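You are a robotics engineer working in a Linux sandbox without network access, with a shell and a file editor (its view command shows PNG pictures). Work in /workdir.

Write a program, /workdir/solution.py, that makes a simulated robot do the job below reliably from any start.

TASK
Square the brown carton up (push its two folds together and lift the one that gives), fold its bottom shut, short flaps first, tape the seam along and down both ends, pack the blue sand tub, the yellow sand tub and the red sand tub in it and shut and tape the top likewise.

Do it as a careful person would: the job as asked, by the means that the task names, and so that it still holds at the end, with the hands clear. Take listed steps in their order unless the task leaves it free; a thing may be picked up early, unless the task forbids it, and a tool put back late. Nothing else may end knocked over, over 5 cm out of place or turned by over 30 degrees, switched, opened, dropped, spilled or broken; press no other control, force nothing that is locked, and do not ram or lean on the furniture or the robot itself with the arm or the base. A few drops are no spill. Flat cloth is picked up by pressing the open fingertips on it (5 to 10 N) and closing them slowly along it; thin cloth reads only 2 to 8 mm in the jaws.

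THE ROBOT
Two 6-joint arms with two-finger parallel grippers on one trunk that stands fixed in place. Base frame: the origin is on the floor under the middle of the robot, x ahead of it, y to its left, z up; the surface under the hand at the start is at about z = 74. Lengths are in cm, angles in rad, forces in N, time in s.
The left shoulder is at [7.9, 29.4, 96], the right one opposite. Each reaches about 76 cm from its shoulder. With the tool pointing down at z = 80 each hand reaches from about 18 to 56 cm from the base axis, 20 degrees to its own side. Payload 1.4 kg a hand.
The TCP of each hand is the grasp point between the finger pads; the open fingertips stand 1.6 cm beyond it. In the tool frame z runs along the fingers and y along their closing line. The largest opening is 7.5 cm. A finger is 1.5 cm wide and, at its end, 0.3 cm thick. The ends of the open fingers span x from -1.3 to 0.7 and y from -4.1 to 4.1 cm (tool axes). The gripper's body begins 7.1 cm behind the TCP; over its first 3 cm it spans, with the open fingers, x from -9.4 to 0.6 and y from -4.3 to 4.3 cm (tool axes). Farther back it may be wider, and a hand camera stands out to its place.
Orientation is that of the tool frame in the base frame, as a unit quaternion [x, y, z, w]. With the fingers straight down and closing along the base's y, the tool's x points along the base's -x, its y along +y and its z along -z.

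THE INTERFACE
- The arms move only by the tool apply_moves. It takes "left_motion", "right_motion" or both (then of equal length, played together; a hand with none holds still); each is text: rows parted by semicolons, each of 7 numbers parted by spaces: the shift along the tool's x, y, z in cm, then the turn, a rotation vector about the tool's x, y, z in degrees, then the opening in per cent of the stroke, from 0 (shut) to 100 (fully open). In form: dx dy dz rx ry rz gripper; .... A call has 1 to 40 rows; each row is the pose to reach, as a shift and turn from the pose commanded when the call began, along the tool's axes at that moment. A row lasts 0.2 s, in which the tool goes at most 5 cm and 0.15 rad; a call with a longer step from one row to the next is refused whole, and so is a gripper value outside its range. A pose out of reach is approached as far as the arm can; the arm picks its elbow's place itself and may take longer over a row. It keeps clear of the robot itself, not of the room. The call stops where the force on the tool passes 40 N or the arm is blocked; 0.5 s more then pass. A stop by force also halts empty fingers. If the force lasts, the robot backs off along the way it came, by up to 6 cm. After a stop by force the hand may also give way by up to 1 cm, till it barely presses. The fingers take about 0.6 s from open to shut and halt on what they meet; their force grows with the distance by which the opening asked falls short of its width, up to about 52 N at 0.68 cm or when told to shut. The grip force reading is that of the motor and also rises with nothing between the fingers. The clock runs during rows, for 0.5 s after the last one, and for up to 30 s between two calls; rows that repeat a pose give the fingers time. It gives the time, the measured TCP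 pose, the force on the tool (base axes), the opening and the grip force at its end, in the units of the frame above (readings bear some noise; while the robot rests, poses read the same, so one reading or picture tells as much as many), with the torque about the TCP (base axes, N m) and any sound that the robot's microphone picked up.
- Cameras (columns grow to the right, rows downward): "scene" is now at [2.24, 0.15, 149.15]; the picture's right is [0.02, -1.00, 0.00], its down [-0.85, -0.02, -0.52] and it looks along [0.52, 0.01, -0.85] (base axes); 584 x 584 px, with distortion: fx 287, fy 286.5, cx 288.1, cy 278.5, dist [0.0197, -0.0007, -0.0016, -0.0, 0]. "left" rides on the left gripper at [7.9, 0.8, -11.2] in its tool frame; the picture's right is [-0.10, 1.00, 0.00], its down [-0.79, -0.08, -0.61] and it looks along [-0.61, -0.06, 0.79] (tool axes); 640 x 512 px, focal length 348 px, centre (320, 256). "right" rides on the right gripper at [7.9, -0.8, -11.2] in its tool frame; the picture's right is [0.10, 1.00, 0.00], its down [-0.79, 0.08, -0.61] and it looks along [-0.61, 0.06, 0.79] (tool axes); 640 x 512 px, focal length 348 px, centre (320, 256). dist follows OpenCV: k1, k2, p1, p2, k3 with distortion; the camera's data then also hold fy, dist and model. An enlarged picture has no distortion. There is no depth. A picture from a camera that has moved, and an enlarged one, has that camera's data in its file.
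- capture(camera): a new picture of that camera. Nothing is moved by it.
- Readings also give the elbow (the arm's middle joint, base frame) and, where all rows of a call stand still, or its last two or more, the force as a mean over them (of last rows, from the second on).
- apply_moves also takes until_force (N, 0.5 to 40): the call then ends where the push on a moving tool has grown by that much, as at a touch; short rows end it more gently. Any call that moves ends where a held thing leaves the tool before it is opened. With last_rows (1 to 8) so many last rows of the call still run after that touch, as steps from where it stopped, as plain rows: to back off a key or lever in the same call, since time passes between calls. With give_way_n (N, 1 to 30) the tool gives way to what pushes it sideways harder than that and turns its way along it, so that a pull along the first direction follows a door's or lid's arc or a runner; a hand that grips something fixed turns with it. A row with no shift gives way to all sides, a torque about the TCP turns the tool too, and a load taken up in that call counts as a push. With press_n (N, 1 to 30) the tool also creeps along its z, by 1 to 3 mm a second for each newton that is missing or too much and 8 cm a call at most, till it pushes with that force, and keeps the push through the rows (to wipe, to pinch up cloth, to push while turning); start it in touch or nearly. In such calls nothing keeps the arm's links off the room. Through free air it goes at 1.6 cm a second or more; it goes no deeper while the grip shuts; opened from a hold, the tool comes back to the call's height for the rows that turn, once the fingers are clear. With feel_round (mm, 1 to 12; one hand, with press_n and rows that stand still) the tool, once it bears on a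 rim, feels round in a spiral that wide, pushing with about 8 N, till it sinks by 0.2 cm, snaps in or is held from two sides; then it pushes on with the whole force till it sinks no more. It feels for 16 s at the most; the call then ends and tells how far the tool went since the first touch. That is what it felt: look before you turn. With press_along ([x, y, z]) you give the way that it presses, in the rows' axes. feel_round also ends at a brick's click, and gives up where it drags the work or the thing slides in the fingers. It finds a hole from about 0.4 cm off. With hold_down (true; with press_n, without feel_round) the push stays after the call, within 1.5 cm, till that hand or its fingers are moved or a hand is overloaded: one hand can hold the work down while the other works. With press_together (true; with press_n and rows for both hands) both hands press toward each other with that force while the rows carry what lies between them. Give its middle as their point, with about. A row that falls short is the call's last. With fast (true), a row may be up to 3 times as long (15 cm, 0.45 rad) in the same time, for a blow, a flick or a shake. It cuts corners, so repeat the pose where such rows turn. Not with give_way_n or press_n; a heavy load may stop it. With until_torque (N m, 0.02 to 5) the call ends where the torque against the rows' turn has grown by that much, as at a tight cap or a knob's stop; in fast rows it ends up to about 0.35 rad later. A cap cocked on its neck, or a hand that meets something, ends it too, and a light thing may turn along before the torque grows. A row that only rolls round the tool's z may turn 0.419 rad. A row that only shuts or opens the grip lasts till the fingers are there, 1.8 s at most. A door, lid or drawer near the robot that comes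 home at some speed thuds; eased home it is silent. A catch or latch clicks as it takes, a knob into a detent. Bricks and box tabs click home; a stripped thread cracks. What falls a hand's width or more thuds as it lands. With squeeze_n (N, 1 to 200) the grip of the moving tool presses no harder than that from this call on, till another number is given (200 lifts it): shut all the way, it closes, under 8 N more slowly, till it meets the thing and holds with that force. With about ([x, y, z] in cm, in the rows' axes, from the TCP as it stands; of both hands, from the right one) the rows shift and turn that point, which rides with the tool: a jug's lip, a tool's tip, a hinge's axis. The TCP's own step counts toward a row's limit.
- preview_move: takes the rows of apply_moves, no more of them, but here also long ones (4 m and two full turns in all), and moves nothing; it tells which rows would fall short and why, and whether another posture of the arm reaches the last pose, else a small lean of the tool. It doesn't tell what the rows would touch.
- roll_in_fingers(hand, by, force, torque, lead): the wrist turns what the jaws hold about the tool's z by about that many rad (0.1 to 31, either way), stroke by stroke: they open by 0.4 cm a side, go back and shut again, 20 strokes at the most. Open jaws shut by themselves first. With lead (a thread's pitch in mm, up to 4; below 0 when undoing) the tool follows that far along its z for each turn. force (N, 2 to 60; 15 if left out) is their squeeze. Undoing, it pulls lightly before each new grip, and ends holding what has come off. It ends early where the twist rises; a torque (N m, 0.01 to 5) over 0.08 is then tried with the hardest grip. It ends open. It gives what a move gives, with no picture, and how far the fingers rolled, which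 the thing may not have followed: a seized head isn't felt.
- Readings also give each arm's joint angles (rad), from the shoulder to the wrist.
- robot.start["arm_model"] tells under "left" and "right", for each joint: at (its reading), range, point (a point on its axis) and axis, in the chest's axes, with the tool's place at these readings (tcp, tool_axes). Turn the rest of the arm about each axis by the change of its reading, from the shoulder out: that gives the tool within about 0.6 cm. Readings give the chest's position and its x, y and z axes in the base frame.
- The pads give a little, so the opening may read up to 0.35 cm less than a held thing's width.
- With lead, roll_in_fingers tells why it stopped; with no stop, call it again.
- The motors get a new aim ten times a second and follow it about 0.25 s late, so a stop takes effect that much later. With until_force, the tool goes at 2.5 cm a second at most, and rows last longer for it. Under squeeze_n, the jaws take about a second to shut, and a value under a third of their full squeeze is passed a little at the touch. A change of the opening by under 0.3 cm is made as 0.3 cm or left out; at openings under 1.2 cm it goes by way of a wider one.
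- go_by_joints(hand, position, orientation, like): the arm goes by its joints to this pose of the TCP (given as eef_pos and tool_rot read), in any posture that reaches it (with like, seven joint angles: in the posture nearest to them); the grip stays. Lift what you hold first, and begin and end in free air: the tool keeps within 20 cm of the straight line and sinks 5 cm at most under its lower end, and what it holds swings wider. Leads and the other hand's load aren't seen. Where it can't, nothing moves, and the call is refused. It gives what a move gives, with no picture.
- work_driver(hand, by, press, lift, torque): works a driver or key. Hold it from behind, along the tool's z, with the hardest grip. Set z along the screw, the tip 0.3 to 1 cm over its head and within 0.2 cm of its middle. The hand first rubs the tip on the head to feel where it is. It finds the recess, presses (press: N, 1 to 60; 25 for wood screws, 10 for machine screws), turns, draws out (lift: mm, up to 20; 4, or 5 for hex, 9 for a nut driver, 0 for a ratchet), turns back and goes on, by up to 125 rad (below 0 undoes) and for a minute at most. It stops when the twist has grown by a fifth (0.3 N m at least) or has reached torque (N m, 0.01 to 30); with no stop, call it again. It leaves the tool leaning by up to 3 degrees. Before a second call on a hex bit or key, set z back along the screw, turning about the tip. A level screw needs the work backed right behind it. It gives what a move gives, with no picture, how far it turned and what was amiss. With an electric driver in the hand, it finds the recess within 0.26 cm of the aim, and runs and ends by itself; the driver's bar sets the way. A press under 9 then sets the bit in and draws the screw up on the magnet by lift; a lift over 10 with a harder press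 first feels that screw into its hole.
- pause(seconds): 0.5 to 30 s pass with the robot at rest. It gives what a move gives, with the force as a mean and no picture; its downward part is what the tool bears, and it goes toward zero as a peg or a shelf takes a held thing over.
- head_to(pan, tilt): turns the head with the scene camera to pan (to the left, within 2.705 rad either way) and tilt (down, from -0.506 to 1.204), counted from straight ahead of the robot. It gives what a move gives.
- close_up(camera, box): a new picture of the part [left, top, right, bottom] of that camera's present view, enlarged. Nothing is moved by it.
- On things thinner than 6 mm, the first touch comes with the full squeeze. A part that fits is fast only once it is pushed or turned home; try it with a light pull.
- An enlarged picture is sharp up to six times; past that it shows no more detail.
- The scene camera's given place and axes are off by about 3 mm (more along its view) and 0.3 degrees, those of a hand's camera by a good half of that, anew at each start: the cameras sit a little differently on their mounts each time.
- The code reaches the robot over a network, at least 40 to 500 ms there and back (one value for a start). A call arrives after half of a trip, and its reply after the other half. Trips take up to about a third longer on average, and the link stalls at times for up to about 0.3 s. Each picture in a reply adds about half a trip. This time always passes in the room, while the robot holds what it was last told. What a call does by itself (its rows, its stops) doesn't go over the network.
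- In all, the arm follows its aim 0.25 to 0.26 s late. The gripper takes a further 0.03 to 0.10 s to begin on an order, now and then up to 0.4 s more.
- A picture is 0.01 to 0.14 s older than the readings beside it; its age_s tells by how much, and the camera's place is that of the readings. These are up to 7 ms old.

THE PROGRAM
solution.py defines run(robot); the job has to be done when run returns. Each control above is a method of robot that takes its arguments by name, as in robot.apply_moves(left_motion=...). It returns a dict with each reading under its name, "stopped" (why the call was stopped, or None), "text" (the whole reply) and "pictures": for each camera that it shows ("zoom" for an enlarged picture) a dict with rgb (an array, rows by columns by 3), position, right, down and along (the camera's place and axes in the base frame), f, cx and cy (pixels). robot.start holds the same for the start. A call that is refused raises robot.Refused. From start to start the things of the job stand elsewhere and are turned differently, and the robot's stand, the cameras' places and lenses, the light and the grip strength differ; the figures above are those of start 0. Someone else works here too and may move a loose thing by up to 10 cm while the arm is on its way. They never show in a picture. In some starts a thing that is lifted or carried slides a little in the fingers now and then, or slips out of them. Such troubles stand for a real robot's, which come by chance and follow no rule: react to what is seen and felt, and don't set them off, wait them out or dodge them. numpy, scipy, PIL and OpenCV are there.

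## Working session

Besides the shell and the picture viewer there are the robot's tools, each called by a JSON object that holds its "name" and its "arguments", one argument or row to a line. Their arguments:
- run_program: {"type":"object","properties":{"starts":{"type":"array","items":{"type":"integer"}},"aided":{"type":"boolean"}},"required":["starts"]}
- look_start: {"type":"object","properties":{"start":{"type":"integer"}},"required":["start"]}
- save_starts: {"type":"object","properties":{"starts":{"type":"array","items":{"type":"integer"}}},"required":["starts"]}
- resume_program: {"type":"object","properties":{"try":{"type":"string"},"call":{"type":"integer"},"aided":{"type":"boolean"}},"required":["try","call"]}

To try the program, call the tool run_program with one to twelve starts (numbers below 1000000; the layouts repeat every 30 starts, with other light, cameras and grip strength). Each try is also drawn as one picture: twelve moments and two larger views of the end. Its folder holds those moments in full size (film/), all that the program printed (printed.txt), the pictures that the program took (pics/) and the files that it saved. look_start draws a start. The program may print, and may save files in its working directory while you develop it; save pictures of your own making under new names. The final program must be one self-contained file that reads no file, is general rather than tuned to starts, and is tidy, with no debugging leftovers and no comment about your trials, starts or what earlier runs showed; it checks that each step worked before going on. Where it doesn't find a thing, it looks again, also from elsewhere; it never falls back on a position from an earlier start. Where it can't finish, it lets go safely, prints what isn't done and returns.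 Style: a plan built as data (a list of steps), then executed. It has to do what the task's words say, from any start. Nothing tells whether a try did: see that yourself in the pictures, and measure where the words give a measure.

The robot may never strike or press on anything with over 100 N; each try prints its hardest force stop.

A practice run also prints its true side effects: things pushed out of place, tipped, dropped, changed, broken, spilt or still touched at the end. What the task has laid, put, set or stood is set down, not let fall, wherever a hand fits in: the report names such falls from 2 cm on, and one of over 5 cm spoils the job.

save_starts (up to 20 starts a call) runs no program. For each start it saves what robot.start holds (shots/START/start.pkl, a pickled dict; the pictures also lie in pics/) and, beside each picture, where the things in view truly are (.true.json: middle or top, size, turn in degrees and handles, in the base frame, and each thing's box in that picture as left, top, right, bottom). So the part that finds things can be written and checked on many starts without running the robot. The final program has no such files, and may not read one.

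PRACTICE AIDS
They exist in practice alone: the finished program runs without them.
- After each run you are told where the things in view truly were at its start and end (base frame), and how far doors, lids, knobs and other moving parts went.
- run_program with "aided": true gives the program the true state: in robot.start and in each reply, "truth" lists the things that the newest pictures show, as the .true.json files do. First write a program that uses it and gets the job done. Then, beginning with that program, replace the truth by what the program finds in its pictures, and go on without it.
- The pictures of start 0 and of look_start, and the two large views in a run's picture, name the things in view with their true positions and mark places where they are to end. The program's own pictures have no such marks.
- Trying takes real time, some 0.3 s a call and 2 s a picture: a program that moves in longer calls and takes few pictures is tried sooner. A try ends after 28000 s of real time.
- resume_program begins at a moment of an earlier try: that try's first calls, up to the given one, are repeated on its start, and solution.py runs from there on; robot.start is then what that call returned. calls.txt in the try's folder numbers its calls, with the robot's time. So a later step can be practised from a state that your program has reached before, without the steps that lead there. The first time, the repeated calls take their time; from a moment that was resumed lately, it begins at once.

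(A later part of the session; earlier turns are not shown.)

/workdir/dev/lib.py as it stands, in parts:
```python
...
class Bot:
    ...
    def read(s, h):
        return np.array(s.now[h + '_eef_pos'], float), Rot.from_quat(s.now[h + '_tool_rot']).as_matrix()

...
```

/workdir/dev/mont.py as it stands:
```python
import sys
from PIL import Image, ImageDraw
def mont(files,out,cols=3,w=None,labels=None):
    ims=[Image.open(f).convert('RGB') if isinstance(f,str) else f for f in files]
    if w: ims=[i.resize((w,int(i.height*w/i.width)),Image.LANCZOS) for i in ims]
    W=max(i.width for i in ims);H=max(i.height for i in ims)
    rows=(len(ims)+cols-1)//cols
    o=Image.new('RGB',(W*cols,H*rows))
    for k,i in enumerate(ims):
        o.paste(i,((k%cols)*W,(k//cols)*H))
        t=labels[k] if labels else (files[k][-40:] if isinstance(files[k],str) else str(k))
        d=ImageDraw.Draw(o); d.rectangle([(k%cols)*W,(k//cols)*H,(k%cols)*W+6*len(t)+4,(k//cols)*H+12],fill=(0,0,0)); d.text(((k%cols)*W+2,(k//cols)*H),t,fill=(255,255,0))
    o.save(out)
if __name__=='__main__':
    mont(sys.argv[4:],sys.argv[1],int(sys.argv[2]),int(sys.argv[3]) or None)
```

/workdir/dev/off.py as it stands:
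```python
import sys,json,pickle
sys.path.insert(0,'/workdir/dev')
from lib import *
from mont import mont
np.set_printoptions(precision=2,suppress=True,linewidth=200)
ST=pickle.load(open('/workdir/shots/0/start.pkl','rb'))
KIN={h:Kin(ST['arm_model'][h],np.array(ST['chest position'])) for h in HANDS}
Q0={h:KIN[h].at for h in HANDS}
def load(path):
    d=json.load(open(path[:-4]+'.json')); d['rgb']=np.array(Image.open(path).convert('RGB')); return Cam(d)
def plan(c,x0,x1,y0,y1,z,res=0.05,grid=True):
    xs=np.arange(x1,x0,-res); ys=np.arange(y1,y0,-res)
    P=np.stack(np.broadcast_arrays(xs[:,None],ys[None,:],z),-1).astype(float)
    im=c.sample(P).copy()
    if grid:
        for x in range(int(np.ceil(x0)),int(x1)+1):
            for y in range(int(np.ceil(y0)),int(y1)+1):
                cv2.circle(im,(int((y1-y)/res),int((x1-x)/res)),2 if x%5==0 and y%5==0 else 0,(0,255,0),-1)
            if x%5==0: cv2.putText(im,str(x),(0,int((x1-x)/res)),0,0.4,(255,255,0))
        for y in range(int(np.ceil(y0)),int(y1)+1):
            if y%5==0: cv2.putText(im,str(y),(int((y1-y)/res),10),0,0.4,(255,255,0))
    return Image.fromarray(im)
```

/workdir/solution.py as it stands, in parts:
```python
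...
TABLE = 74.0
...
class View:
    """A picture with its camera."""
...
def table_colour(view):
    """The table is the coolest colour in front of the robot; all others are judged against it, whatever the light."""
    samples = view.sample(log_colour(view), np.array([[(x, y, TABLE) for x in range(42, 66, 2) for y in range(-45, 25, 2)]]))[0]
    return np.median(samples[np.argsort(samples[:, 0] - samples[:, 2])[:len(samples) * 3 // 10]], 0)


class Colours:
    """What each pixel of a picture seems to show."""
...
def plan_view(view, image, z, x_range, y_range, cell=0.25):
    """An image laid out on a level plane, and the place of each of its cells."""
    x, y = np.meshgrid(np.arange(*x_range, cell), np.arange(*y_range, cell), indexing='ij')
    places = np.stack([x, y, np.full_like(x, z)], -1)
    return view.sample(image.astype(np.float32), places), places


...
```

```bash
cd /workdir && ls runs/078_start17 | head -30; sed -n 1,12p runs/078_start17/calls.txt | cut -c1-300; grep -h "blocked" runs/07[3-8]_*/log.txt | grep -v TROUBLE | grep -v 078_start17 | cut -c1-200 | awk '{print}' | tail -40
```

```text
box_0022.jpg
box_0090.jpg
box_0181.jpg
box_0304.jpg
box_0411.jpg
box_0450.jpg
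box_0492.jpg
box_0537.jpg
box_0591.jpg
box_0642.jpg
cal_left.pkl
cal_right.pkl
calls.txt
film
film.png
gun_0022.jpg
log.txt
pics
printed.txt
solution.py
state_0.pkl
state_1.pkl
state_2.pkl
1 3.2 s apply_moves
2 9.8 s apply_moves
3 11.4 s head_to
4 11.8 s capture
5 12.6 s capture
6 13.2 s capture
7 13.9 s capture
8 14.6 s capture
9 16.5 s head_to
10 16.9 s capture
11 17.6 s capture
12 19.8 s head_to
t528 l (47.4 -17.2 92.3) e(0.2 -0.4 2.2) F(0.0 0.0 -13.0)lag(-4.9 5.8 -12.8) w3.0 stopped in row 3 (left hand): the arm was blocked (hand on something outside); the commanded pose is now the measured 
t531 l (47.4 -17.2 92.3) e(0.2 -0.2 2.2) F(0.0 0.0 -13.0)lag(-4.9 5.7 -12.8) w3.0 stopped in row 3 (left hand): the arm was blocked (hand on something outside); the commanded pose is now the measured 
t586 l (47.0 -17.3 92.3) e(1.2 -1.3 2.4) F(0.0 0.0 -13.0)lag(-5.8 6.8 -12.9) w3.0 stopped in row 2 (left hand): the arm was blocked (hand on something outside); the commanded pose is now the measured 
t589 l (47.0 -17.3 92.3) e(0.2 -0.3 2.1) F(0.0 0.0 -13.0)lag(-4.9 5.8 -12.7) w3.0 stopped in row 3 (left hand): the arm was blocked (hand on something outside); the commanded pose is now the measured 
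t591 l (47.0 -17.3 92.3) e(-0.0 -0.1 2.2) F(0.0 0.0 -13.0)lag(-4.7 5.5 -12.8) w3.0 stopped in row 3 (left hand): the arm was blocked (hand on something outside); the commanded pose is now the measured
t645 l (47.1 -17.1 93.1) e(0.1 -0.1 1.5) F(0.0 0.0 -11.0)lag(-3.9 4.5 -10.7) w3.0 stopped in row 5 (left hand): the arm was blocked (hand on something outside); the commanded pose is now the measured 
t648 l (47.1 -17.1 92.3) e(0.2 -0.3 2.1) F(0.0 0.0 -13.0)lag(-4.9 5.7 -12.7) w3.0 stopped in row 4 (left hand): the arm was blocked (hand on something outside); the commanded pose is now the measured 
t650 l (47.1 -17.1 92.3) e(-0.1 -0.1 2.1) F(0.0 0.0 -13.0)lag(-4.6 5.5 -12.7) w3.0 stopped in row 3 (left hand): the arm was blocked (hand on something outside); the commanded pose is now the measured
t539 l (44.6 -20.7 92.3) e(0.9 -1.1 2.5) F(0.0 0.0 -13.0)lag(-5.2 6.6 -13.4) w3.0 stopped in row 2 (left hand): the arm was blocked (hand on something outside); the commanded pose is now the measured 
t542 l (44.6 -20.7 92.3) e(0.3 -0.4 2.1) F(0.0 0.0 -13.0)lag(-4.6 5.9 -13.1) w3.0 stopped in row 3 (left hand): the arm was blocked (hand on something outside); the commanded pose is now the measured 
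t544 l (44.6 -20.7 92.3) e(0.0 0.0 2.0) F(0.0 0.0 -13.0)lag(-4.3 5.5 -13.0) w3.0 stopped in row 3 (left hand): the arm was blocked (hand on something outside); the commanded pose is now the measured o
t601 l (44.2 -20.9 93.1) e(-0.1 0.1 1.3) F(0.0 0.0 -11.0)lag(-3.4 4.4 -10.8) w3.0 stopped in row 5 (left hand): the arm was blocked (hand on something outside); the commanded pose is now the measured 
t603 l (44.2 -20.9 92.3) e(0.2 -0.1 2.0) F(0.0 0.0 -13.0)lag(-4.4 5.7 -12.9) w3.0 stopped in row 4 (left hand): the arm was blocked (hand on something outside); the commanded pose is now the measured 
t606 l (44.2 -20.9 92.3) e(0.1 -0.2 2.0) F(0.0 0.0 -13.0)lag(-4.4 5.7 -12.9) w3.0 stopped in row 3 (left hand): the arm was blocked (hand on something outside); the commanded pose is now the measured 
t662 l (44.1 -21.0 93.1) e(0.1 -0.2 1.3) F(0.0 0.0 -11.0)lag(-3.5 4.6 -10.8) w3.0 stopped in row 5 (left hand): the arm was blocked (hand on something outside); the commanded pose is now the measured 
t664 l (44.1 -21.0 92.3) e(0.0 -0.2 2.0) F(0.0 0.0 -13.0)lag(-4.3 5.8 -12.9) w3.0 stopped in row 4 (left hand): the arm was blocked (hand on something outside); the commanded pose is now the measured 
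t667 l (44.1 -21.0 92.3) e(-0.0 0.0 2.0) F(0.0 0.0 -13.0)lag(-4.2 5.5 -12.9) w3.0 stopped in row 3 (left hand): the arm was blocked (hand on something outside); the commanded pose is now the measured 
t106 l (54.2 -16.2 75.9) e(-0.4 0.2 -0.6) F(0.0 0.0 -7.0)lag(-3.4 3.2 -6.7) w0.0 stopped in row 16 (left hand): the arm was blocked (hand on something outside); the commanded pose is now the measured 
t108 l (54.2 -16.2 75.9) e(-0.4 0.2 -0.6) F(0.0 0.0 -7.0)lag(-3.4 3.2 -6.7) w0.0 stopped in row 2 (left hand): the arm was blocked (hand on something outside); the commanded pose is now the measured o
t110 l (54.2 -16.2 75.9) e(-0.5 0.0 -0.5) F(0.0 0.0 -7.0)lag(-3.3 3.3 -6.7) w0.0 stopped in row 2 (left hand): the arm was blocked (hand on something outside); the commanded pose is now the measured o
t201 l (54.2 -16.2 75.2) e(0.4 0.1 0.8) F(0.0 0.0 -7.0)lag(-4.3 3.4 -8.0) w0.0 stopped in row 15 (left hand): the arm was blocked; the commanded pose is now the measured one
t203 l (54.2 -16.2 75.2) e(0.5 0.0 1.0) F(0.0 0.0 -7.0)lag(-4.4 3.5 -8.1) w0.0 stopped in row 2 (left hand): the arm was blocked; the commanded pose is now the measured one
t205 l (54.2 -16.2 75.2) e(0.6 0.2 1.0) F(0.0 0.0 -7.0)lag(-4.5 3.4 -8.2) w0.0 stopped in row 3 (left hand): the arm was blocked (hand on something outside); the commanded pose is now the measured one
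t472 l (54.4 -15.7 74.9) e(0.4 -0.2 0.7) F(0.5 1.4 -7.0)lag(-3.5 4.6 -7.6) w0.0 r (50.7 -36.4 75.2) e(-1.0 -0.5 0.6) F(1.4 0.5 -7.0)lag(-0.7 1.1 -2.5) w0.0 stopped in row 2 (left hand): the arm was bl
t473 l (54.4 -15.7 74.9) e(0.5 -0.2 0.8) F(0.5 1.4 -7.0)lag(-3.5 4.5 -7.7) w0.0 r (50.7 -36.4 75.2) e(-1.0 -0.5 0.6) F(1.4 0.5 -7.0)lag(-0.7 1.1 -2.5) w0.0 stopped in row 2 (left hand): the arm was bl
t475 l (54.4 -15.7 74.9) e(0.5 -0.1 0.8) F(0.5 1.4 -7.0)lag(-3.6 4.4 -7.6) w0.0 r (50.7 -36.4 75.2) e(-1.0 -0.7 0.6) F(1.4 0.5 -7.0)lag(-0.7 1.2 -2.5) w0.0 stopped in row 2 (left hand): the arm was bl
t514 l (54.2 -16.2 74.9) e(-0.1 0.4 0.4) F(0.0 0.0 -7.0)lag(-3.4 2.9 -7.1) w0.0 r (49.7 -36.7 75.2) e(0.6 0.1 0.7) F(0.0 0.0 -7.0)lag(-3.4 0.3 -3.0) w0.0 stopped in row 13 (left hand): the arm was blo
t520 l (55.3 -15.0 74.9) e(-0.8 -0.8 0.5) F(0.5 1.4 -7.0)lag(-2.3 5.0 -7.4) w0.0 r (54.9 -35.2 75.2) e(-4.8 -1.5 0.5) F(1.4 0.5 -7.0)lag(2.7 2.1 -2.8) w0.0 stopped in row 3 (left hand): the arm was bl
t560 l (54.3 -16.3 74.9) e(0.2 0.2 0.7) F(0.0 0.0 -7.0)lag(-3.7 3.2 -7.4) w0.0 r (49.9 -36.8 75.2) e(0.7 0.2 0.7) F(0.0 0.0 -7.0)lag(-3.5 0.2 -3.0) w0.0 stopped in row 13 (left hand): the arm was bloc
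t562 l (54.3 -16.3 74.9) e(0.3 0.0 0.8) F(0.0 0.0 -7.0)lag(-3.9 3.4 -7.5) w0.0 r (49.9 -36.8 75.2) e(1.0 0.1 0.8) F(0.0 0.0 -7.0)lag(-3.8 0.3 -3.1) w0.0 stopped in row 2 (left hand): the arm was block
t565 l (54.5 -15.7 74.9) e(0.3 -0.4 0.8) F(0.4 1.4 -7.0)lag(-3.4 4.8 -7.7) w0.0 r (50.9 -36.4 75.2) e(-0.0 -0.1 0.7) F(1.4 0.5 -7.0)lag(-1.6 0.7 -2.6) w0.0 stopped in row 2 (left hand): the arm was bl
t567 l (54.5 -15.7 74.9) e(0.2 -0.0 0.6) F(0.4 1.4 -7.0)lag(-3.3 4.4 -7.5) w0.0 r (50.9 -36.4 75.2) e(0.1 -0.1 0.7) F(1.4 0.5 -7.0)lag(-1.7 0.8 -2.6) w0.0 stopped in row 2 (left hand): the arm was blo
t570 l (54.8 -15.8 74.9) e(-0.1 0.2 0.4) F(0.5 1.4 -7.0)lag(-3.0 4.1 -7.4) w0.0 r (52.0 -36.0 75.2) e(-1.1 -0.6 0.6) F(1.4 0.5 -7.0)lag(-0.7 1.2 -2.7) w0.0 stopped in row 2 (left hand): the arm was bl
t574 l (55.2 -15.4 74.9) e(-0.2 -0.5 0.5) F(0.5 1.4 -7.0)lag(-2.9 4.8 -7.6) w0.0 r (53.9 -35.3 75.2) e(-3.0 -1.4 0.6) F(1.4 0.6 -7.0)lag(1.1 2.0 -2.8) w0.0 stopped in row 3 (left hand): the arm was bl
t613 l (54.3 -16.2 74.9) e(0.1 0.3 0.7) F(0.0 0.0 -7.0)lag(-3.7 3.0 -7.4) w0.0 r (50.0 -36.8 75.2) e(0.8 0.3 0.8) F(0.0 0.0 -7.0)lag(-3.6 0.1 -3.1) w0.0 stopped in row 13 (left hand): the arm was bloc
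t615 l (54.3 -16.2 74.9) e(0.2 0.3 0.6) F(0.0 0.0 -7.0)lag(-3.7 3.1 -7.3) w0.0 r (50.0 -36.8 75.2) e(1.1 0.2 0.8) F(0.0 0.0 -7.0)lag(-3.9 0.2 -3.1) w0.0 stopped in row 2 (left hand): the arm was block
t618 l (54.5 -15.7 74.9) e(0.2 -0.2 0.7) F(0.5 1.4 -7.0)lag(-3.3 4.5 -7.6) w0.0 r (51.0 -36.4 75.2) e(0.1 -0.1 0.7) F(1.4 0.5 -7.0)lag(-1.8 0.7 -2.6) w0.0 stopped in row 2 (left hand): the arm was blo
t622 l (54.7 -15.7 74.9) e(0.0 -0.2 0.6) F(0.5 1.4 -7.0)lag(-3.1 4.5 -7.5) w0.0 r (52.1 -36.1 75.2) e(-1.1 -0.5 0.6) F(1.4 0.5 -7.0)lag(-0.7 1.1 -2.7) w0.0 stopped in row 2 (left hand): the arm was bl
t624 l (54.7 -15.7 74.9) e(0.1 -0.2 0.6) F(0.5 1.4 -7.0)lag(-3.2 4.5 -7.5) w0.0 r (52.1 -36.1 75.2) e(-1.1 -0.6 0.6) F(1.4 0.5 -7.0)lag(-0.7 1.2 -2.6) w0.0 stopped in row 2 (left hand): the arm was bl
t626 l (54.7 -15.7 74.9) e(0.3 -0.2 0.6) F(0.5 1.4 -7.0)lag(-3.4 4.5 -7.5) w0.0 r (52.1 -36.1 75.2) e(-0.9 -0.7 0.6) F(1.4 0.5 -7.0)lag(-0.9 1.3 -2.7) w0.0 stopped in row 2 (left hand): the arm was bl
```

```bash
cd /workdir && ./py dev/mont.py tmp/m.png 3 584 runs/078_start17/pics/000_scene.png runs/078_start17/pics/009_scene.png runs/078_start17/pics/011_scene.png runs/078_start17/pics/015_scene.png runs/078_start17/pics/018_zoom.png runs/078_start17/pics/019_scene.png
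```

```text
(no output)
```

View /workdir/tmp/m.png

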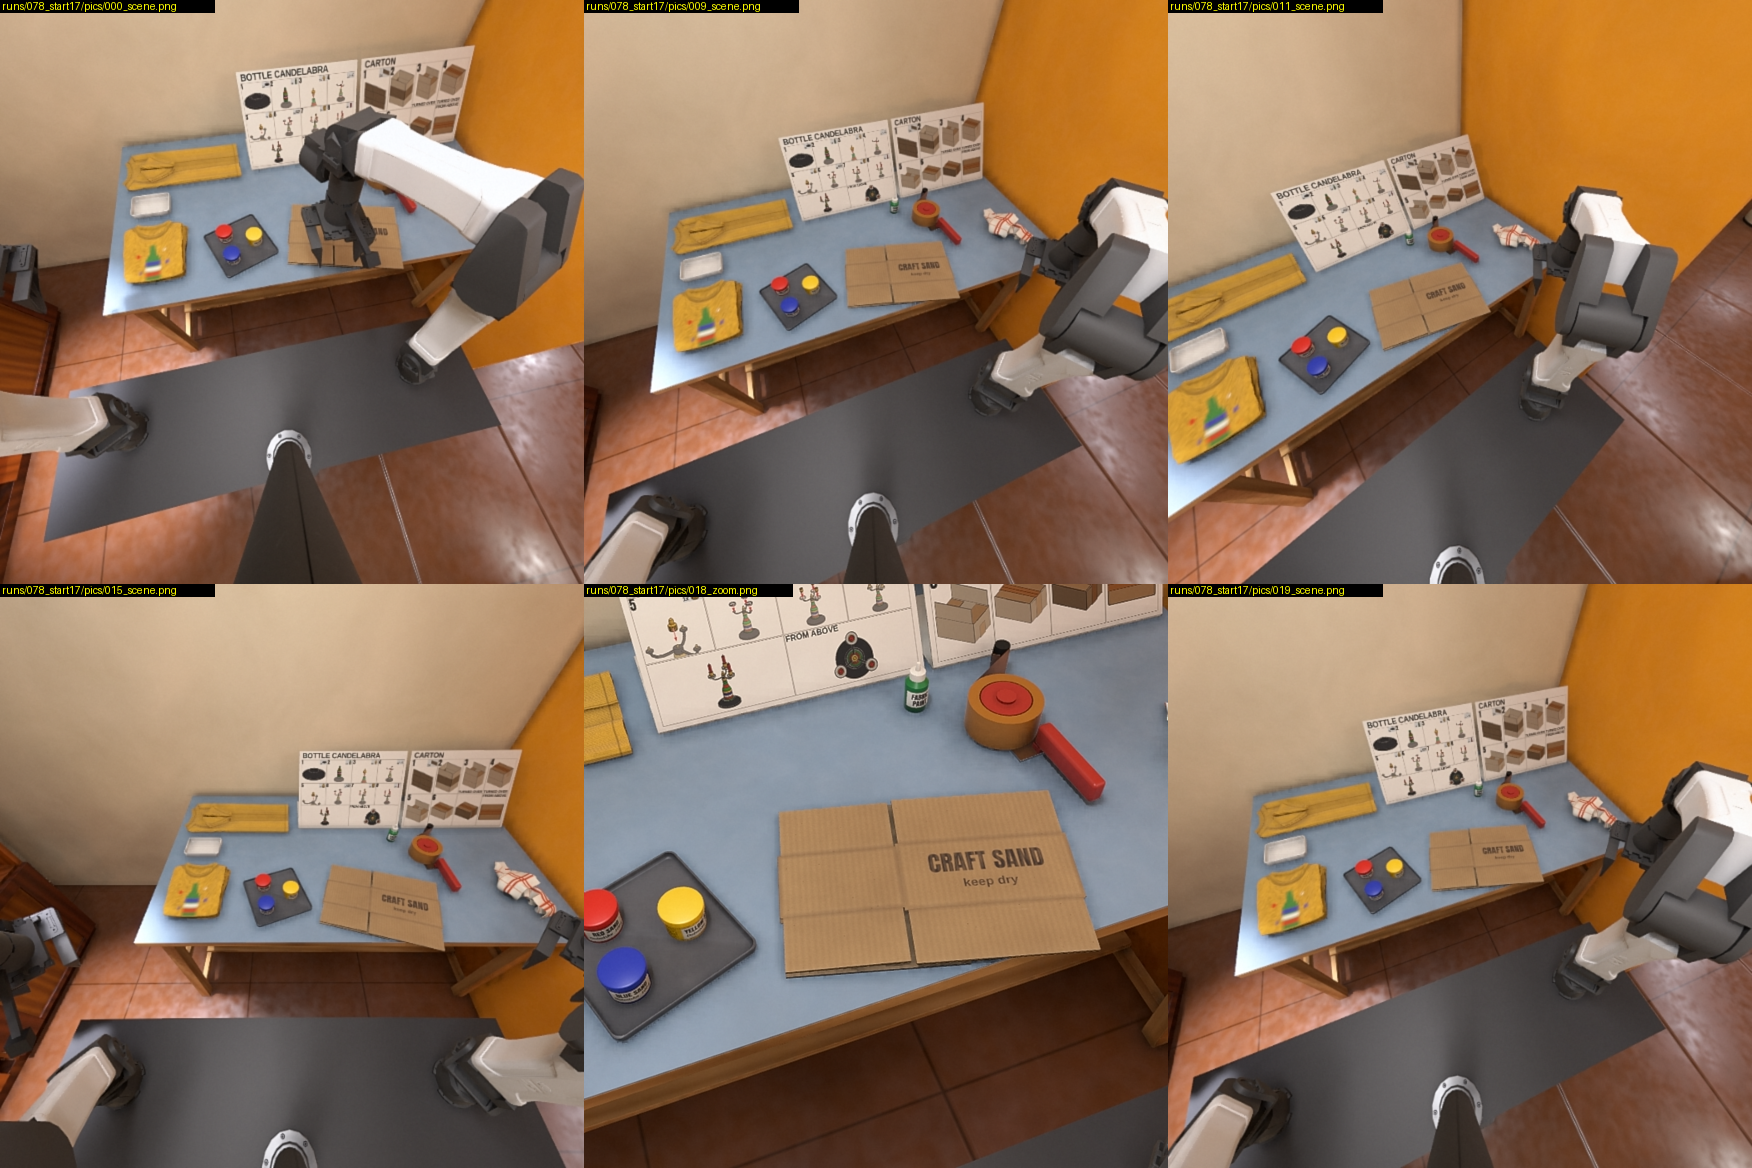

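```bash
cd /workdir && cat src/c_see.py; ls dev; cat runs/078_start17/pics/009_scene.json | head -c 600
```

```text
# ---------------------------------------------------------------- seeing

def cuboid(centre, half, axes=np.eye(3)):
    return centre + np.array(list(product((-1, 1), repeat=3))) * half @ axes


def cylinder(centre, radius, height):
    return np.array([centre + radius * toward(a) + z * Z for a in range(0, 360, 15) for z in (-height / 2, height / 2)])


def paint(canvas, pixels):
    cv2.fillConvexPoly(canvas, cv2.convexHull(np.round(pixels * 16).astype(np.int32)), 255, cv2.LINE_8, 4)


def paint_balls(canvas, view, balls, corner=(0, 0)):
    balls = balls[(balls[:, :3] - view.p) @ view.R[2] > 10]
    for pixel, radius in zip(view.pixel(balls[:, :3]) - corner, balls[:, 3] * view.scale(balls[:, :3])):
        cv2.circle(canvas, (int(pixel[0]), int(pixel[1])), int(radius), 255, -1)


def silhouette(view, parts, balls=()):
    canvas = np.zeros(view.rgb.shape[:2], np.uint8)
    for part in parts:
        paint(canvas, view.pixel(part))
    for some in balls:
        paint_balls(canvas, view, some)
    return canvas


def log_colour(view):
    return np.log(cv2.GaussianBlur(view.rgb.astype(np.float32), (0, 0), 0.8) + 4)


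def table_colour(view):
    """The table is the coolest colour in front of the robot; all others are judged against it, whatever the light."""
    samples = view.sample(log_colour(view), np.array([[(x, y, TABLE) for x in range(42, 66, 2) for y in range(-45, 25, 2)]]))[0]
    return np.median(samples[np.argsort(samples[:, 0] - samples[:, 2])[:len(samples) * 3 // 10]], 0)


class Colours:
    """What each pixel of a picture seems to show."""

    def __init__(self, view, table):
        r, g, b = np.moveaxis(log_colour(view) - table, 2, 0)
        self.light = (r + g) / 2
        self.red = r - g > 0.85
        self.yellow = (g - b > 0.5) & (r - g < 0.34 * (g - b))
        self.blue = b - g > 0.4
        self.brown = (r - b > 0.42) & ~self.red & ~self.yellow
        self.orange = self.brown & (r - b > 1.05) & (r - g > 0.4) & (self.light > -0.9)
        self.table = (np.abs(r - b) < 0.3) & (self.light > -0.35)
        self.dark = (r - b < 0.42) & (self.light < -0.35)


def evidence_within(view, evidence, parts):
    """Evidence is 1 where a thing seems to be, -1 where it is not, and 0 where that cannot be told."""
    inside = silhouette(view, parts)
    return cv2.mean(evidence, inside)[0] * cv2.countNonZero(inside)


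def outline_misfit(view, evidence, parts):
    return 1 - evidence_within(view, evidence, parts) / (np.maximum(evidence, 0).sum() + 1)


def fit_outline(view, evidence, shape, guesses, steps, penalty=lambda x: 0):
    """The values for which the convex parts of shape(values) cover most of the evidence, and the share that does not fit."""
    total = np.maximum(evidence, 0).sum() + 1

    def misfit(x):
        return 1 - evidence_within(view, evidence, shape(x)) / total + penalty(x)

    def descend(x, size, rounds):
        simplex = np.vstack([x, x + size * np.diag(steps)])
        return minimize(misfit, x, method='Nelder-Mead', options=dict(initial_simplex=simplex, maxfev=rounds * len(x), xatol=0.03, fatol=1e-4))

    best = min((descend(x, 1.5, 25) for x in sorted(guesses, key=misfit)[:3]), key=lambda fit: fit.fun)
    for size in (-1, 0.4):
        best = descend(best.x, size, 45)
    return best.x, best.fun


def evidence_of(mask, hidden):
    return np.where(hidden, 0, np.where(mask, 1, -1)).astype(np.float32)


def plan_view(view, image, z, x_range, y_range, cell=0.25):
    """An image laid out on a level plane, and the place of each of its cells."""
    x, y = np.meshgrid(np.arange(*x_range, cell), np.arange(*y_range, cell), indexing='ij')
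    places = np.stack([x, y, np.full_like(x, z)], -1)
    return view.sample(image.astype(np.float32), places), places


def largest_patch(mask, least=1):
    labels, count = ndimage.label(ndimage.binary_opening(mask, iterations=least))
    if not count:
        raise Trouble('nothing of the colour sought is in view')
    return labels == 1 + np.bincount(labels.ravel())[1:].argmax()


# The carton's stances: which way its long walls' width and its open end point, and how high its middle is.
FLAT, LYING, LYING_TAPED, BOTTOM_UP, UPRIGHT = 'flat', 'lying', 'lying with its bottom shut', 'bottom up', 'upright'
SKEWS = {FLAT: 2, LYING: 90, LYING_TAPED: 90, BOTTOM_UP: 90, UPRIGHT: 90}
NEAR, FAR, LEFT, RIGHT = range(4)


def carton_axes(stance, x, y, yaw, skew):
    """The carton's middle, and the directions of its long walls, of its short walls and toward its working end."""
    s, n = toward(yaw), toward(yaw - 90)
    if stance in (BOTTOM_UP, UPRIGHT):
        return vec(x, y, TABLE + HALF_HEIGHT + (FLAP + 0.1 if stance == BOTTOM_UP else BOARD)), s, sin(skew) * n - cos(skew) * s, Z
    across = sin(skew) * Z - cos(skew) * s
    return vec(x, y, TABLE + BOARD) + HALF_WIDTH * across, s, across, -n


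def carton_flaps(middle, s, across, up, angles):
    """The corners of the near, far, left and right flap at one end: two at the crease, then two at the free edge."""
    over, beside = unit(across - s * (across @ s)), unit(s - across * (across @ s))
    long = [(side * HALF_WIDTH * across, -side * over, 10.7 * s, HALF_HEIGHT) for side in (-1, 1)]
    short = [(side * HALF_LENGTH * s, -side * beside, 7.2 * across, HALF_HEIGHT - BOARD) for side in (1, -1)]
    flaps = []
    for (wall, inward, half, height), angle in zip(long + short, angles):
        crease = middle + wall - BOARD / 2 * inward + height * up
        edge = crease + FLAP * (cos(angle) * up + sin(angle) * inward)
        flaps.append(np.array([crease - half, crease + half, edge + half, edge - half]))
    return flaps


def carton_shape(stance, values):
    """Values: x, y, yaw, the angle between long and short walls, and the angles of the four flaps at the working end."""
    middle, s, across, up = carton_axes(stance, *values[:4])
    walls = cuboid(middle, (END, SIDE, HALF_HEIGHT), np.array([s, across, up])) if stance != FLAT else \
        cuboid(middle, (HALF_LENGTH + HALF_WIDTH, 0.55, HALF_HEIGHT), np.array([s, Z, up]))
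    parts = [walls] + carton_flaps(middle, s, across, up, values[4:])
    if stance in (FLAT, LYING, BOTTOM_UP):
        parts += carton_flaps(middle, s, across, -up, (0, 0, 0, 0))
    return parts


def in_sight(eye, points, sheets):
    """Which points no sheet hides; a sheet is a parallelogram."""
    free = np.ones(len(points), bool)
    for a, b, _, d in sheets:
        normal = np.cross(b - a, d - a)
        share = (a - eye) @ normal / ((points - eye) @ normal + 1e-9)
        place = (eye + share[:, None] * (points - eye) - a) @ np.linalg.pinv(np.array([b - a, d - a]))
        free &= (share > 0.995) | (np.abs(place - 0.5).max(1) > 0.5)
    return free


def flap_angles(view, light, evidence, stance, values, which):
    """The angles at which the flaps' free edges lie best on edges in the picture."""
    slope = np.dstack([cv2.Sobel(light, cv2.CV_32F, *order) for order in ((1, 0), (0, 1))]) * (evidence != 0)[..., None]
    axes = carton_axes(stance, *values[:4])
    walls = [np.array([a, b, b - 10 * axes[3], a - 10 * axes[3]]) for a, b, _, _ in carton_flaps(*axes, values[4:])]
    along = np.linspace(0.1, 0.97, 24)[:, None]

    def merit(angles, k):
        flaps = carton_flaps(*axes, angles)
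        a, b, c, d = flaps.pop(k)
        total = 0
        for begin, end in ((a, d), (b, c), (d, c)):
            points = begin + along * (end - begin)
            way = unit(np.diff(view.pixel([begin, end]), axis=0)[0])
            aside = np.cross(unit(end - begin), unit(begin - view.p))
            band = points + np.array([-0.15, 0, 0.15])[:, None, None] * unit(aside)
            strength = np.minimum(np.abs(view.sample(slope, band) @ (-way[1], way[0])).max(0) / 0.3, 1)
            astray = view.sample(evidence, band).max(0) < -0.9
            total += np.mean((strength - 0.35 - 2 * astray) * in_sight(view.p, points, walls + flaps))
        return total + evidence_within(view, evidence, carton_shape(stance, np.r_[values[:4], angles])) / view.scale(axes[0]) ** 2 / 15

    angles = np.array(values[4:], float)
    for k in which + which[:-1]:
        options = np.tile(angles, (32, 1))
        options[:, k] = np.linspace(-32, 92, 32)
        angles = max(options, key=partial(merit, k=k))
    return angles


def gun_shape(hub, axes):
    """The roll and the handle of a gun with these axes (columns: toward its head, to its left, up)."""
    return [hub + part @ axes.T for part in (cylinder(vec(0, 0, 0.1), 5.33, 5), cuboid(vec(-12.3, -2.6, 0), (6.6, 1.1, 1.05)))]


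def head_shape(hub, axes):
    """The roll, and the tape that runs from it round the roller."""
    strand = np.vstack([cylinder(ROLLER, ROLLER_RADIUS, 4.8), cuboid(vec(4.5, 0.5, 0), (0.1, 0.1, 2.4))])
    return [gun_shape(hub, axes)[0], hub + strand @ axes.T]
align.py
base.py
cat.sh
corners.awk
corners.sh
dry.py
fake.py
geo.py
last.sh
layouts.pkl
lg.sh
lib.py
mc.sh
mk.sh
mont.py
off.py
pic.py
sol.py
sub.py
z.sh
{"position": [2.23, -2.51, 149.65], "right": [-0.3447, -0.9387, 0.0], "down": [-0.7625, 0.28, -0.5832], "along": [0.5475, -0.201, -0.8123], "f": 267.1, "cx": 288.1, "cy": 278.5, "fy": 266.6, "dist": [0.0197, -0.0007, -0.0016, -0.0, 0], "model": "radial", "age_s": 0.029}
```

```bash
cd /workdir && cat dev/dry.py; cat dev/mc.sh; cat src/t_truth.py; cat src/z_dev.py
```

```text
import sys,os,pickle,time,traceback
import numpy as np
from scipy.spatial.transform import Rotation as Rot
os.makedirs('/tmp/dry',exist_ok=True); os.chdir('/tmp/dry')
g={'__name__':'lib'}; exec(compile(open('/workdir/solution.py').read(),'solution.py','exec'),g)
HANDS=g['HANDS']; vec=g['vec']; Z=g['Z']; Box=g['Box']
class Fake:
    class Refused(Exception): pass
    def __init__(s):
        s.start=pickle.load(open('/workdir/shots/28/start.pkl','rb'))
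        s.now=dict(s.start); s.now['stopped']=None; s.now['text']=''
        s.kin={h:g['Arm'](h,s.start['arm_model'][h],vec(0,0,96)) for h in HANDS}
        s.q={h:s.kin[h].q0.copy() for h in HANDS}
        s.cmd={h:s.kin[h].chain(s.q[h])[:2] for h in HANDS}
        s.gap=99; s.rows={h:[] for h in HANDS}; s.true={}
    def put(s,h,p,R,q):
        s.q[h]=q; s.cmd[h]=(p,R); s.now[h+'_eef_pos']=p; s.now[h+'_tool_rot']=Rot.from_matrix(R).as_quat(); s.now[h+'_joint angles']=np.insert(q,2,0)
    def apply_moves(s,**k):
        rows={h:[np.array(r.split(),float) for r in k[h+'_motion'].split(';')] for h in HANDS if h+'_motion' in k}
        base=dict(s.cmd); n=len(next(iter(rows.values()))); arms=g['DEV']['rig'].arms; worst=99
        for i in range(n):
            for h in rows:
                r=rows[h][i]; p0,R0=base[h]; prev=s.cmd[h]
                p=p0+R0@r[:3]; R=R0@Rot.from_rotvec(np.radians(r[3:6])).as_matrix()
                assert np.linalg.norm(p-prev[0])<=5.001 and np.linalg.norm(g['rotvec'](prev[1].T@R))<=.1501,'step'
                s.put(h,p,R,s.kin[h].ik(p,R,s.q[h])[0]); s.now[h+'_width']=round(max(r[6]*.075,g['DEV'].get('width',{}).get(h,0)),2)
            if s.rows:
                for h in rows: s.true[h]=s.rows[h].pop(0) if s.rows[h] else (print("   DIVIDED",h) or s.true[h])
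            a,b=[arms[h].balls(s.true.get(h,s.q[h])) for h in HANDS]
            Dm=np.linalg.norm(a[:,None,:3]-b[None,:,:3],axis=2)-a[:,None,3]-b[None,:,3]
            if Dm.min()<worst: worst=Dm.min(); pair=tuple(int(t) for t in np.unravel_index(Dm.argmin(),Dm.shape))
        for h in rows:
            p,R=s.kin[h].chain(s.true[h])[:2]; s.now[h+'_eef_pos']=p; s.now[h+'_tool_rot']=Rot.from_matrix(R).as_quat(); s.now[h+'_joint angles']=np.insert(s.true[h],2,0)
        if worst<3: print('   arms gap %.1f'%worst,'%d/%d'%pair)
        s.gap=min(s.gap,worst)
        s.now['time']+=n*.2+.5
        return dict(s.now,text='')
    def pause(s,seconds): s.now['time']+=seconds; return dict(s.now)
    def capture(s,camera): return dict(s.now,pictures={camera:s.start['pictures'][camera]})
    def close_up(s,camera,box): return dict(s.now,pictures={'zoom':s.start['pictures'][camera]})
    def head_to(s,**k): return dict(s.now)
r=Fake()
dr=g['dev_row']
ALL=[]
g['dev_row']=lambda a,q,m:(dr(a,q,m),r.rows[a.name].append(q),ALL.append((a.name,q,a.point)))
if 'RESUME' in g:
    st=pickle.loads(g['RESUME'])
    for h in HANDS:
        a=st['arms'][h]; r.put(h,*a['command'],r.kin[h].ik(*a['command'],a['q'])[0])
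    r.start=dict(r.now,pictures=r.start['pictures'])
LAY=pickle.load(open('/workdir/dev/layouts.pkl','rb'))[int(os.environ.get('L',28))]
D=vec(*LAY['d'],0); Block=g['Block']
def see_table(job):
    job.edge=35+D[0]; job.right_end=-85; job.table=np.zeros(3)
    job.rig.blocks['table']=Block(vec(job.edge+50,0,64),0,vec(50,120,10)); job.rig.blocks['boards']=Block(vec(job.edge+58,0,74),0,vec(20,120,60))
def see_tray(job): job.rig.blocks['tray']=Block(vec(*LAY['tray'][:2],74),LAY['tray'][2],vec(9.5,9.5,1.2))
RNG=np.random.default_rng(int(os.environ.get('SEED',0))); NOISE=float('SEED' in os.environ)
if NOISE:
    for c in LAY['tubs']:
        if RNG.random()<.3:
            for _ in range(50):
                p=np.array(LAY['tubs'][c][:2])+RNG.uniform(3,10)*g['toward'](RNG.uniform(0,360))[:2]
                if min(np.hypot(*(p-np.array(LAY['tubs'][o][:2]))) for o in LAY['tubs'] if o!=c)>5.5 and np.abs((p-LAY['tray'][:2])@g['turn'](Z,LAY['tray'][2])[:2,:2]).max()<7: LAY['tubs'][c]=vec(*p,76); break
    def noisy(f,dyaw,sd):
        def h(job,*a):
            f(job,*a); job.expect(box=Box(job.box.centre+vec(*RNG.normal(0,sd,2),0),job.box.yaw+RNG.normal(dyaw,2.5)))
        return h
    def cal(job,hand):
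        a=job.rig.arms[hand]; a.dq=np.radians(RNG.normal(0,1,6)*(.8,.8,.8,2.5,2.5,2.5)); a.dp=RNG.normal(0,1,3)*(1.2,.5,.5); a.reckon_aim()
    NY={'square':(0,.7),'stand':(-3,.9),'swivel':(0,.9),'lay_down':(0,1.3),'fold_long_flap':(0,.3)}
    g['PLAN'][:]=[st._replace(action=noisy(st.action,*NY[st.action.__name__])) if st.action.__name__ in NY else st for st in g['PLAN']]
def see_box(job,stances=(),scan=()):
    if job.box is None: job.expect(box=Box(vec(*LAY['flat'][:2],74),LAY['flat'][2]+180))
    if sys._getframe(1).f_code.co_name=='route': return Box(job.box.centre+vec(*eval(os.environ.get('LAG','0,1')),0),job.box.yaw+(-7 if job.box.yaw>120 else 7))
    return job.box
GUN=[float(x) for x in os.environ.get('GUN','%f,%f,0'%(65+D[0],-54+D[1])).split(',')]
if NOISE and 'GUN' not in os.environ: GUN=[GUN[0]+RNG.normal(0,1.5),GUN[1]+RNG.normal(0,1.5),RNG.normal(-3,5)]
def see_gun(job):
    job.gun=job.gun or g['Gun'](vec(*GUN[:2],76.9),GUN[2]); job.rig.blocks['gun']=g['gun_block'](job.gun); return job.gun
def see_tub(job,c):
    if c not in job.rig.blocks: job.rig.blocks[c]=g['tub_block'](g['level'](LAY['tubs'][c],78.6))
    return job.rig.blocks[c].centre+2.1*Z
def feel(rig,arm,place):
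    rig.move(**{arm.name:g['Way'](place-Z)}); return place[2]
g['Rig'].feel=feel; g['Rig'].heard=lambda s:'rip snap'
def see_roller(job):
    seam=g['Seam'](job); job.rig.travel(seam.arm,seam.way(-5.5,-2)); T=g['TAPING']; g['hold_gun'](job,T._replace(axes=g['turn'](g['Y'],float(os.environ.get('SAG',0)))@T.axes))
class Col:
    def __init__(s,v,t): s.red=s.blue=s.yellow=s.light=np.zeros((9,9))
g['View'].sample=lambda s,im,P:np.tile((np.abs(np.arange(41)-20)<6)*1.,(5,1))
def widths(f,hand,w):
    def h(job,*a):
        k=hand or a[0].name; g['DEV']['width']={k:w}
        try: return f(job,*a)
        finally: g['DEV']['width']={}
    return h
def mark(j,n):
    print('   margin %.2f'%g['DEV']['margin'],g['DEV']['margin_q'] if g['DEV']['margin']<.12 else ''); print('   BENT',*g['DEV']['bent']) if g['DEV'].get('bent',(0,))[0]>3 else 0; g['DEV'].update(margin=9,bent=(0,)); return n==g['STOP']
g.update(see_table=see_table,see_tray=see_tray,see_box=see_box,see_gun=see_gun,see_tub=see_tub,confirm_box=lambda job:0,see_roller=see_roller,Colours=Col,fit_arm=lambda *a:9,
  find_lid=lambda v,m,z,x,y:vec(np.mean(x),np.mean(y),z),angles=lambda:0,mark=mark,glance=lambda *a:(g['DEV']['rig'].scene,Col(0,0),0),
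  pinch_board=widths(g['pinch_board'],None,.2),take_tub=widths(g['take_tub'],None,5),take_gun=widths(g['take_gun'],'right',2.2))
g['PLAN'][:]=[st._replace(check=None) for st in g['PLAN']]
if not os.environ.get('CAL'): g['PLAN'][1:3]=[st._replace(action=cal if NOISE else lambda *a:0) for st in g['PLAN'][1:3]]
if 'Seam' in g:
    real=g['Seam'].roller
    def roller(m):
        a,u=real(m); F=m.arm.force; fs=F@m.s; E=2*g['END']
        if fs>2: return (-1.2,u) if u<.4 else (1.0,1.2)
        if F[2]<-2: return (a,1.2) if a<E+.4 else (E+1.2,-1.5)
        if fs<-2: return E+1.2,u
        return a,u
    g['Seam'].roller=roller
g['DEV']['dry']=True
t=time.time()
try: g['run'](r); print('DRY OK arms gap %.1f'%r.gap,'time',round(r.now['time']),'cpu %.1f'%(time.time()-t))
except Exception as e: print('DRY FAIL',repr(e),[(f.name,f.lineno) for f in traceback.extract_tb(e.__traceback__)][1:])
pickle.dump(ALL,open('/tmp/dry/rows.pkl','wb'))
#!/bin/bash
# Monte Carlo dry runs: dev/mc.sh first last  (layout = seed % 30); prints only troubles
cd /workdir; mkdir -p /tmp/mc; seq $1 $2 | xargs -P$(nproc) -I{} bash -c 'SEED={} L=$(({} % 30)) ./py dev/dry.py > /tmp/mc/{}.txt 2>&1'
for s in $(seq $1 $2); do awk -v s=$s -v B=${B:-6} '/^==/{n=$2} /BENT/&&$2>B{o=o" ["n": "$0"]"} /^DRY FAIL|Error/{o=o" ["n": "$0"]"} /arms gap/&&$3<1.2&&!/DRY/{if(!(n in g))o=o" ["n": gap "$3" "$4"]";g[n]=1} END{if(o)print s":"o}' /tmp/mc/$s.txt | sed 's/  */ /g' | cut -c1-420; done


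def carton_parts(x, now):
    R = Rotation.from_rotvec(x[3:6]).as_matrix(); u, w, m = R[:, 0], R[:, 1], R[:, 2]
    d, e = cos(x[6]) * u + sin(x[6]) * m, -sin(x[6]) * u + cos(x[6]) * m
    out = {}
    for name, c, inward, h, ax in (('front', -7.5 * d, m, 5.05, u), ('back', 7.5 * d, -m, 5.05, u), ('left', -11 * u, -e, 4.7, d), ('right', 11 * u, e, 4.7, d)):
        c = x[:3] + c - 0.175 * inward
        out['brown carton' + ('' if name == 'front' else ' %s wall' % name)] = (c, None if name == 'front' else w)
        for end, k in (('top', 1), ('bottom', -1)):
            n = 'brown carton %s %s flap' % (name, end); f = now.get(n, 0)
            out[n] = (c + k * (h + 3.75 * cos(f)) * w + 3.75 * sin(f) * inward, ax)
    return out


def carton_fit(quiet=False):
    T = {k: t for k, t in DEV.get('fresh', {}).items() if 'brown carton' in k and 'inside' not in k and 'centre' in t}
    if DEV.get('dry') or len(T) < 3: return
    now = {k: t['now'] for k, t in T.items() if 'now' in t}
    def res(x):
        P = carton_parts(x, now); r = [0.003 * (x[6] - 90)]
        for k, t in T.items():
            r += list(P[k][0] - t['centre'])
            if 'axis' in t: r += list(10 * np.cross(P[k][1], t['axis']))
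            if k.endswith('wall'): r.append(0.3 * (x[6] - (180 - t['now'] if 'back' in k else t['now'])))
        return r
    c0 = np.mean([t['centre'] for t in T.values()], 0)
    fit = min((least_squares(res, np.r_[c0, rotvec(turn(Z, yaw) @ turn(X, p)), 60]) for p in (0, -90, 180, 90) for yaw in (-90,)), key=lambda f: f.cost)
    x = fit.x; R = Rotation.from_rotvec(x[3:6]).as_matrix()
    s = R[:, 0] * np.sign(R[1, 0])
    if not quiet:
        log('   CARTON', f1(x[:3]), 'yaw %.0f roll %.0f' % (heading(s), math.degrees(math.asin(s[2]))), 'pitch %.0f' % math.degrees(math.atan2(R[:, 1] @ toward(heading(s) - 90), R[2, 1])), 'a %.0f' % x[6])
    return x[:3], heading(s), x[6]


def dev_carton(view, evidence, stance, values, fits):
    t = carton_fit(True)
    err = '' if t is None else 'err %s yaw %.1f skew %.0f' % (f1((carton_axes(stance, *values[:4])[0] - t[0])), values[2] - t[1], t[2])
    log('   BOX', stance, f1(values), 'misfit', ' '.join('%.2f' % f[1] for f in fits), err)
    dev_overlay('box', view, evidence, carton_shape(stance, values))
    angles()


def dev_overlay(name, view, evidence, parts):
    im = view.rgb.copy(); im[evidence == 0] //= 2
    for P in parts: cv2.polylines(im, [cv2.convexHull(np.round(view.pixel(P) * 16).astype(np.int32))], True, (0, 255, 0), 1, cv2.LINE_AA, 4)
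    cv2.imwrite('%s_%04d.jpg' % (name, DEV['time']), im[..., ::-1])


def dev_seen(name, p, yaw=None):
    t = DEV.get('fresh', {}).get(name)
    log('   SEEN', name, f1(p[:2]), '' if t is None else 'err ' + f1(np.array(p[:2]) - t['centre'][:2]) + ('' if yaw is None else ' %.1f' % (yaw - t['yaw'])))


def gun_truth(job, seam):
    t = DEV.get('fresh', {}).get('red tape gun')
    if t and not DEV.get('dry'):
        p, R = seam.arm.fk(seam.arm.q)
        c = p + R @ ((vec(-3.8, -0.95, 0) - job.grasp.place) @ job.grasp.axes)
        e = vec(*t['centre']) - c
        log('   GUN true-model s %.1f n %.1f z %.1f' % (e @ seam.s, e @ seam.n, e[2]), t.get('yaw'), t.get('tilt'))


STOP, DEV_ONCE = None, 0
```

```bash
cd /workdir && cat dev/lib.py dev/off.py | head -70; cat > tmp/g17.py <<'E'
import sys,json,numpy as np,cv2
g={'__name__':'lib'}; exec(open('/workdir/solution.py').read(),g); globals().update({k:v for k,v in g.items() if k!='__name__'})
def load(p):
    d=json.load(open(p+'.json')); d['rgb']=cv2.imread(p+'.png')[...,::-1].copy(); return View(d)
D='/workdir/runs/078_start17/pics/'
ims=[]
for t,n in (('006','009'),('006','011'),('006','015'),('014','017')):
    tc=table_colour(load(D+t+'_scene')); v=load(D+n+'_scene'); c=Colours(v,tc)
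    im,pl=plan_view(v,c.orange|c.red,TABLE+4,(40.7,81.2),(-85,40))
    m=ndimage.binary_fill_holes(im>.5)
    print(tc,[ndimage.binary_opening(m,iterations=k).sum() for k in (8,10,12,14)])
    ims.append(np.dstack([m*255,(im>.5)*255,m*0]).astype(np.uint8))
cv2.imwrite('/workdir/tmp/m.png',np.vstack(ims))
E
./py tmp/g17.py
```

```text
import math, pickle
import numpy as np
import cv2
from scipy.spatial.transform import Rotation as Rot
from PIL import Image

LOG = open('log.txt', 'a', buffering=1) if __name__ != 'lib' else None


def log(*a):
    print(*a, file=LOG)


HANDS = ('left', 'right')
X, Y, Z = np.eye(3)
STIFF = np.array([80.0, 80, 80, 10, 10, 10])
CAL28 = dict(left=[0.2,0.1,-0.2,6.8,-0.5,0.6,2.3,0,-0.6], right=[0.5,-0.3,1.3,1.6,1.3,-3,1,-0.1,0.3])


def vec(*a):
    return np.array(a, float)


def unit(v):
    v = np.asarray(v, float)
    return v / np.linalg.norm(v)


def turn(axis, deg):
    return Rot.from_rotvec(unit(axis) * math.radians(deg)).as_matrix()


def rotvec(R):
    return Rot.from_matrix(R).as_rotvec()


def down(yaw=0.0):
    return turn(Z, yaw) @ np.diag([-1.0, 1.0, -1.0])


def frame(z, y):
    z = unit(z)
    y = unit(np.asarray(y, float) - z * np.dot(y, z))
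    return np.column_stack([np.cross(y, z), y, z])


ARM0 = {'left': {'at': [0.32498, 0.30177, 0.0, 1.58598, 1.25926, 1.56957, 0.32655], 'range': [[-2.58309, 3.01942], [-1.53589, 2.05949], [0.0, 0.0], [0.03491, 3.05433], [-1.53589, 1.53589], [0.03491, 3.10669], [-2.05949, 2.05949]], 'point': [[6.0, 30.0, -4.09], [7.89, 29.36, 0.0], [7.89, 29.36, 0.0], [15.33, 26.85, 25.21], [39.16, 18.82, 23.27], [42.87, 17.58, 15.85], [39.11, 18.84, 12.34]], 'axis': [[0.0, 0.0, -1.0], [0.3194, 0.9476, 0.0], [0.0, 0.0, 0.0], [0.3194, 0.9476, 0.0], [0.3194, 0.9476, 0.0], [0.9476, -0.3193, -0.0055], [0.0055, -0.0006, 1.0]], 'slides': [False, False, False, False, False, False, False], 'tcp': [34.63, 18.84, -0.74], 'tool_axes': [[-1.0, -0.0014, 0.0055], [-0.0014, 1.0, 0.0006], [-0.0055, 0.0006, -1.0]]}, 'right': {'at': [0.59376, 0.36722, 0.0, 1.49767, 1.27531, 1.56678, 0.59446], 'range': [[-2.58309, 3.01942], [-1.53589, 2.05949], [0.0, 0.0], [0.03491, 3.05433], [-1.53589, 1.53589], [0.03491, 3.10669], [-2.05949, 2.05949]], 'point': [[6.0, -30.0, -4.09], [7.66, -28.88, 0.0], [7.66, -28.88, 0.0], [15.51, -23.58, 24.64], [36.39, -9.48, 23.28], [39.67, -7.27, 15.89], [36.39, -9.47, 12.35]], 'axis': [[0.0, 0.0, 1.0], [-0.5595, 0.8288, 0.0], [0.0, 0.0, 0.0], [-0.5595, 0.8288, 0.0], [-0.5595, 0.8288, 0.0], [-0.8288, -0.5595, -0.0015], [-0.001, 0.0042, -1.0]], 'slides': [False, False, False, False, False, False, False], 'tcp': [31.98, -9.41, -0.74], 'tool_axes': [[-1.0, 0.0007, 0.001], [0.0007, 1.0, 0.0042], [-0.001, 0.0042, -1.0]]}}


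class Kin:
    def __init__(s, model, chest):
        keep = [i for i, a in enumerate(model['axis']) if np.linalg.norm(a) > 0.5]
        s.keep = keep
        s.at = np.array(model['at'])[keep]
        s.lo, s.hi = np.array(model['range'])[keep].T
        s.pt = np.array(model['point'])[keep] + chest
        s.ax = np.array([unit(model['axis'][i]) for i in keep])
        s.p0 = np.array(model['tcp']) + chest
        s.R0 = Rot.from_matrix(np.array(model['tool_axes']).T).as_matrix()
        s.K = [np.array([[0, -a[2], a[1]], [a[2], 0, -a[0]], [-a[1], a[0], 0]]) for a in s.ax]

    def fk(s, q):
        R, t, P, A = np.eye(3), np.zeros(3), [], []
        for K, a, p, d in zip(s.K, s.ax, s.pt, q - s.at):
            P.append(R @ p + t)
            A.append(R @ a)
            Ri = np.eye(3) + math.sin(d) * K + (1 - math.cos(d)) * K @ K
            t = t + R @ (p - Ri @ p)
            R = R @ Ri
        return R @ s.p0 + t, R @ s.R0, np.array(P), np.array(A)
[4.938367  5.0243177 5.1193247] [np.int64(2463), np.int64(2153), np.int64(1900), np.int64(1834)]
[4.938367  5.0243177 5.1193247] [np.int64(2379), np.int64(2103), np.int64(1816), np.int64(1803)]
[4.938367  5.0243177 5.1193247] [np.int64(2513), np.int64(2220), np.int64(1911), np.int64(1870)]
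[4.9354515 5.0238256 5.119834 ] [np.int64(2527), np.int64(2211), np.int64(1900), np.int64(1873)]
```

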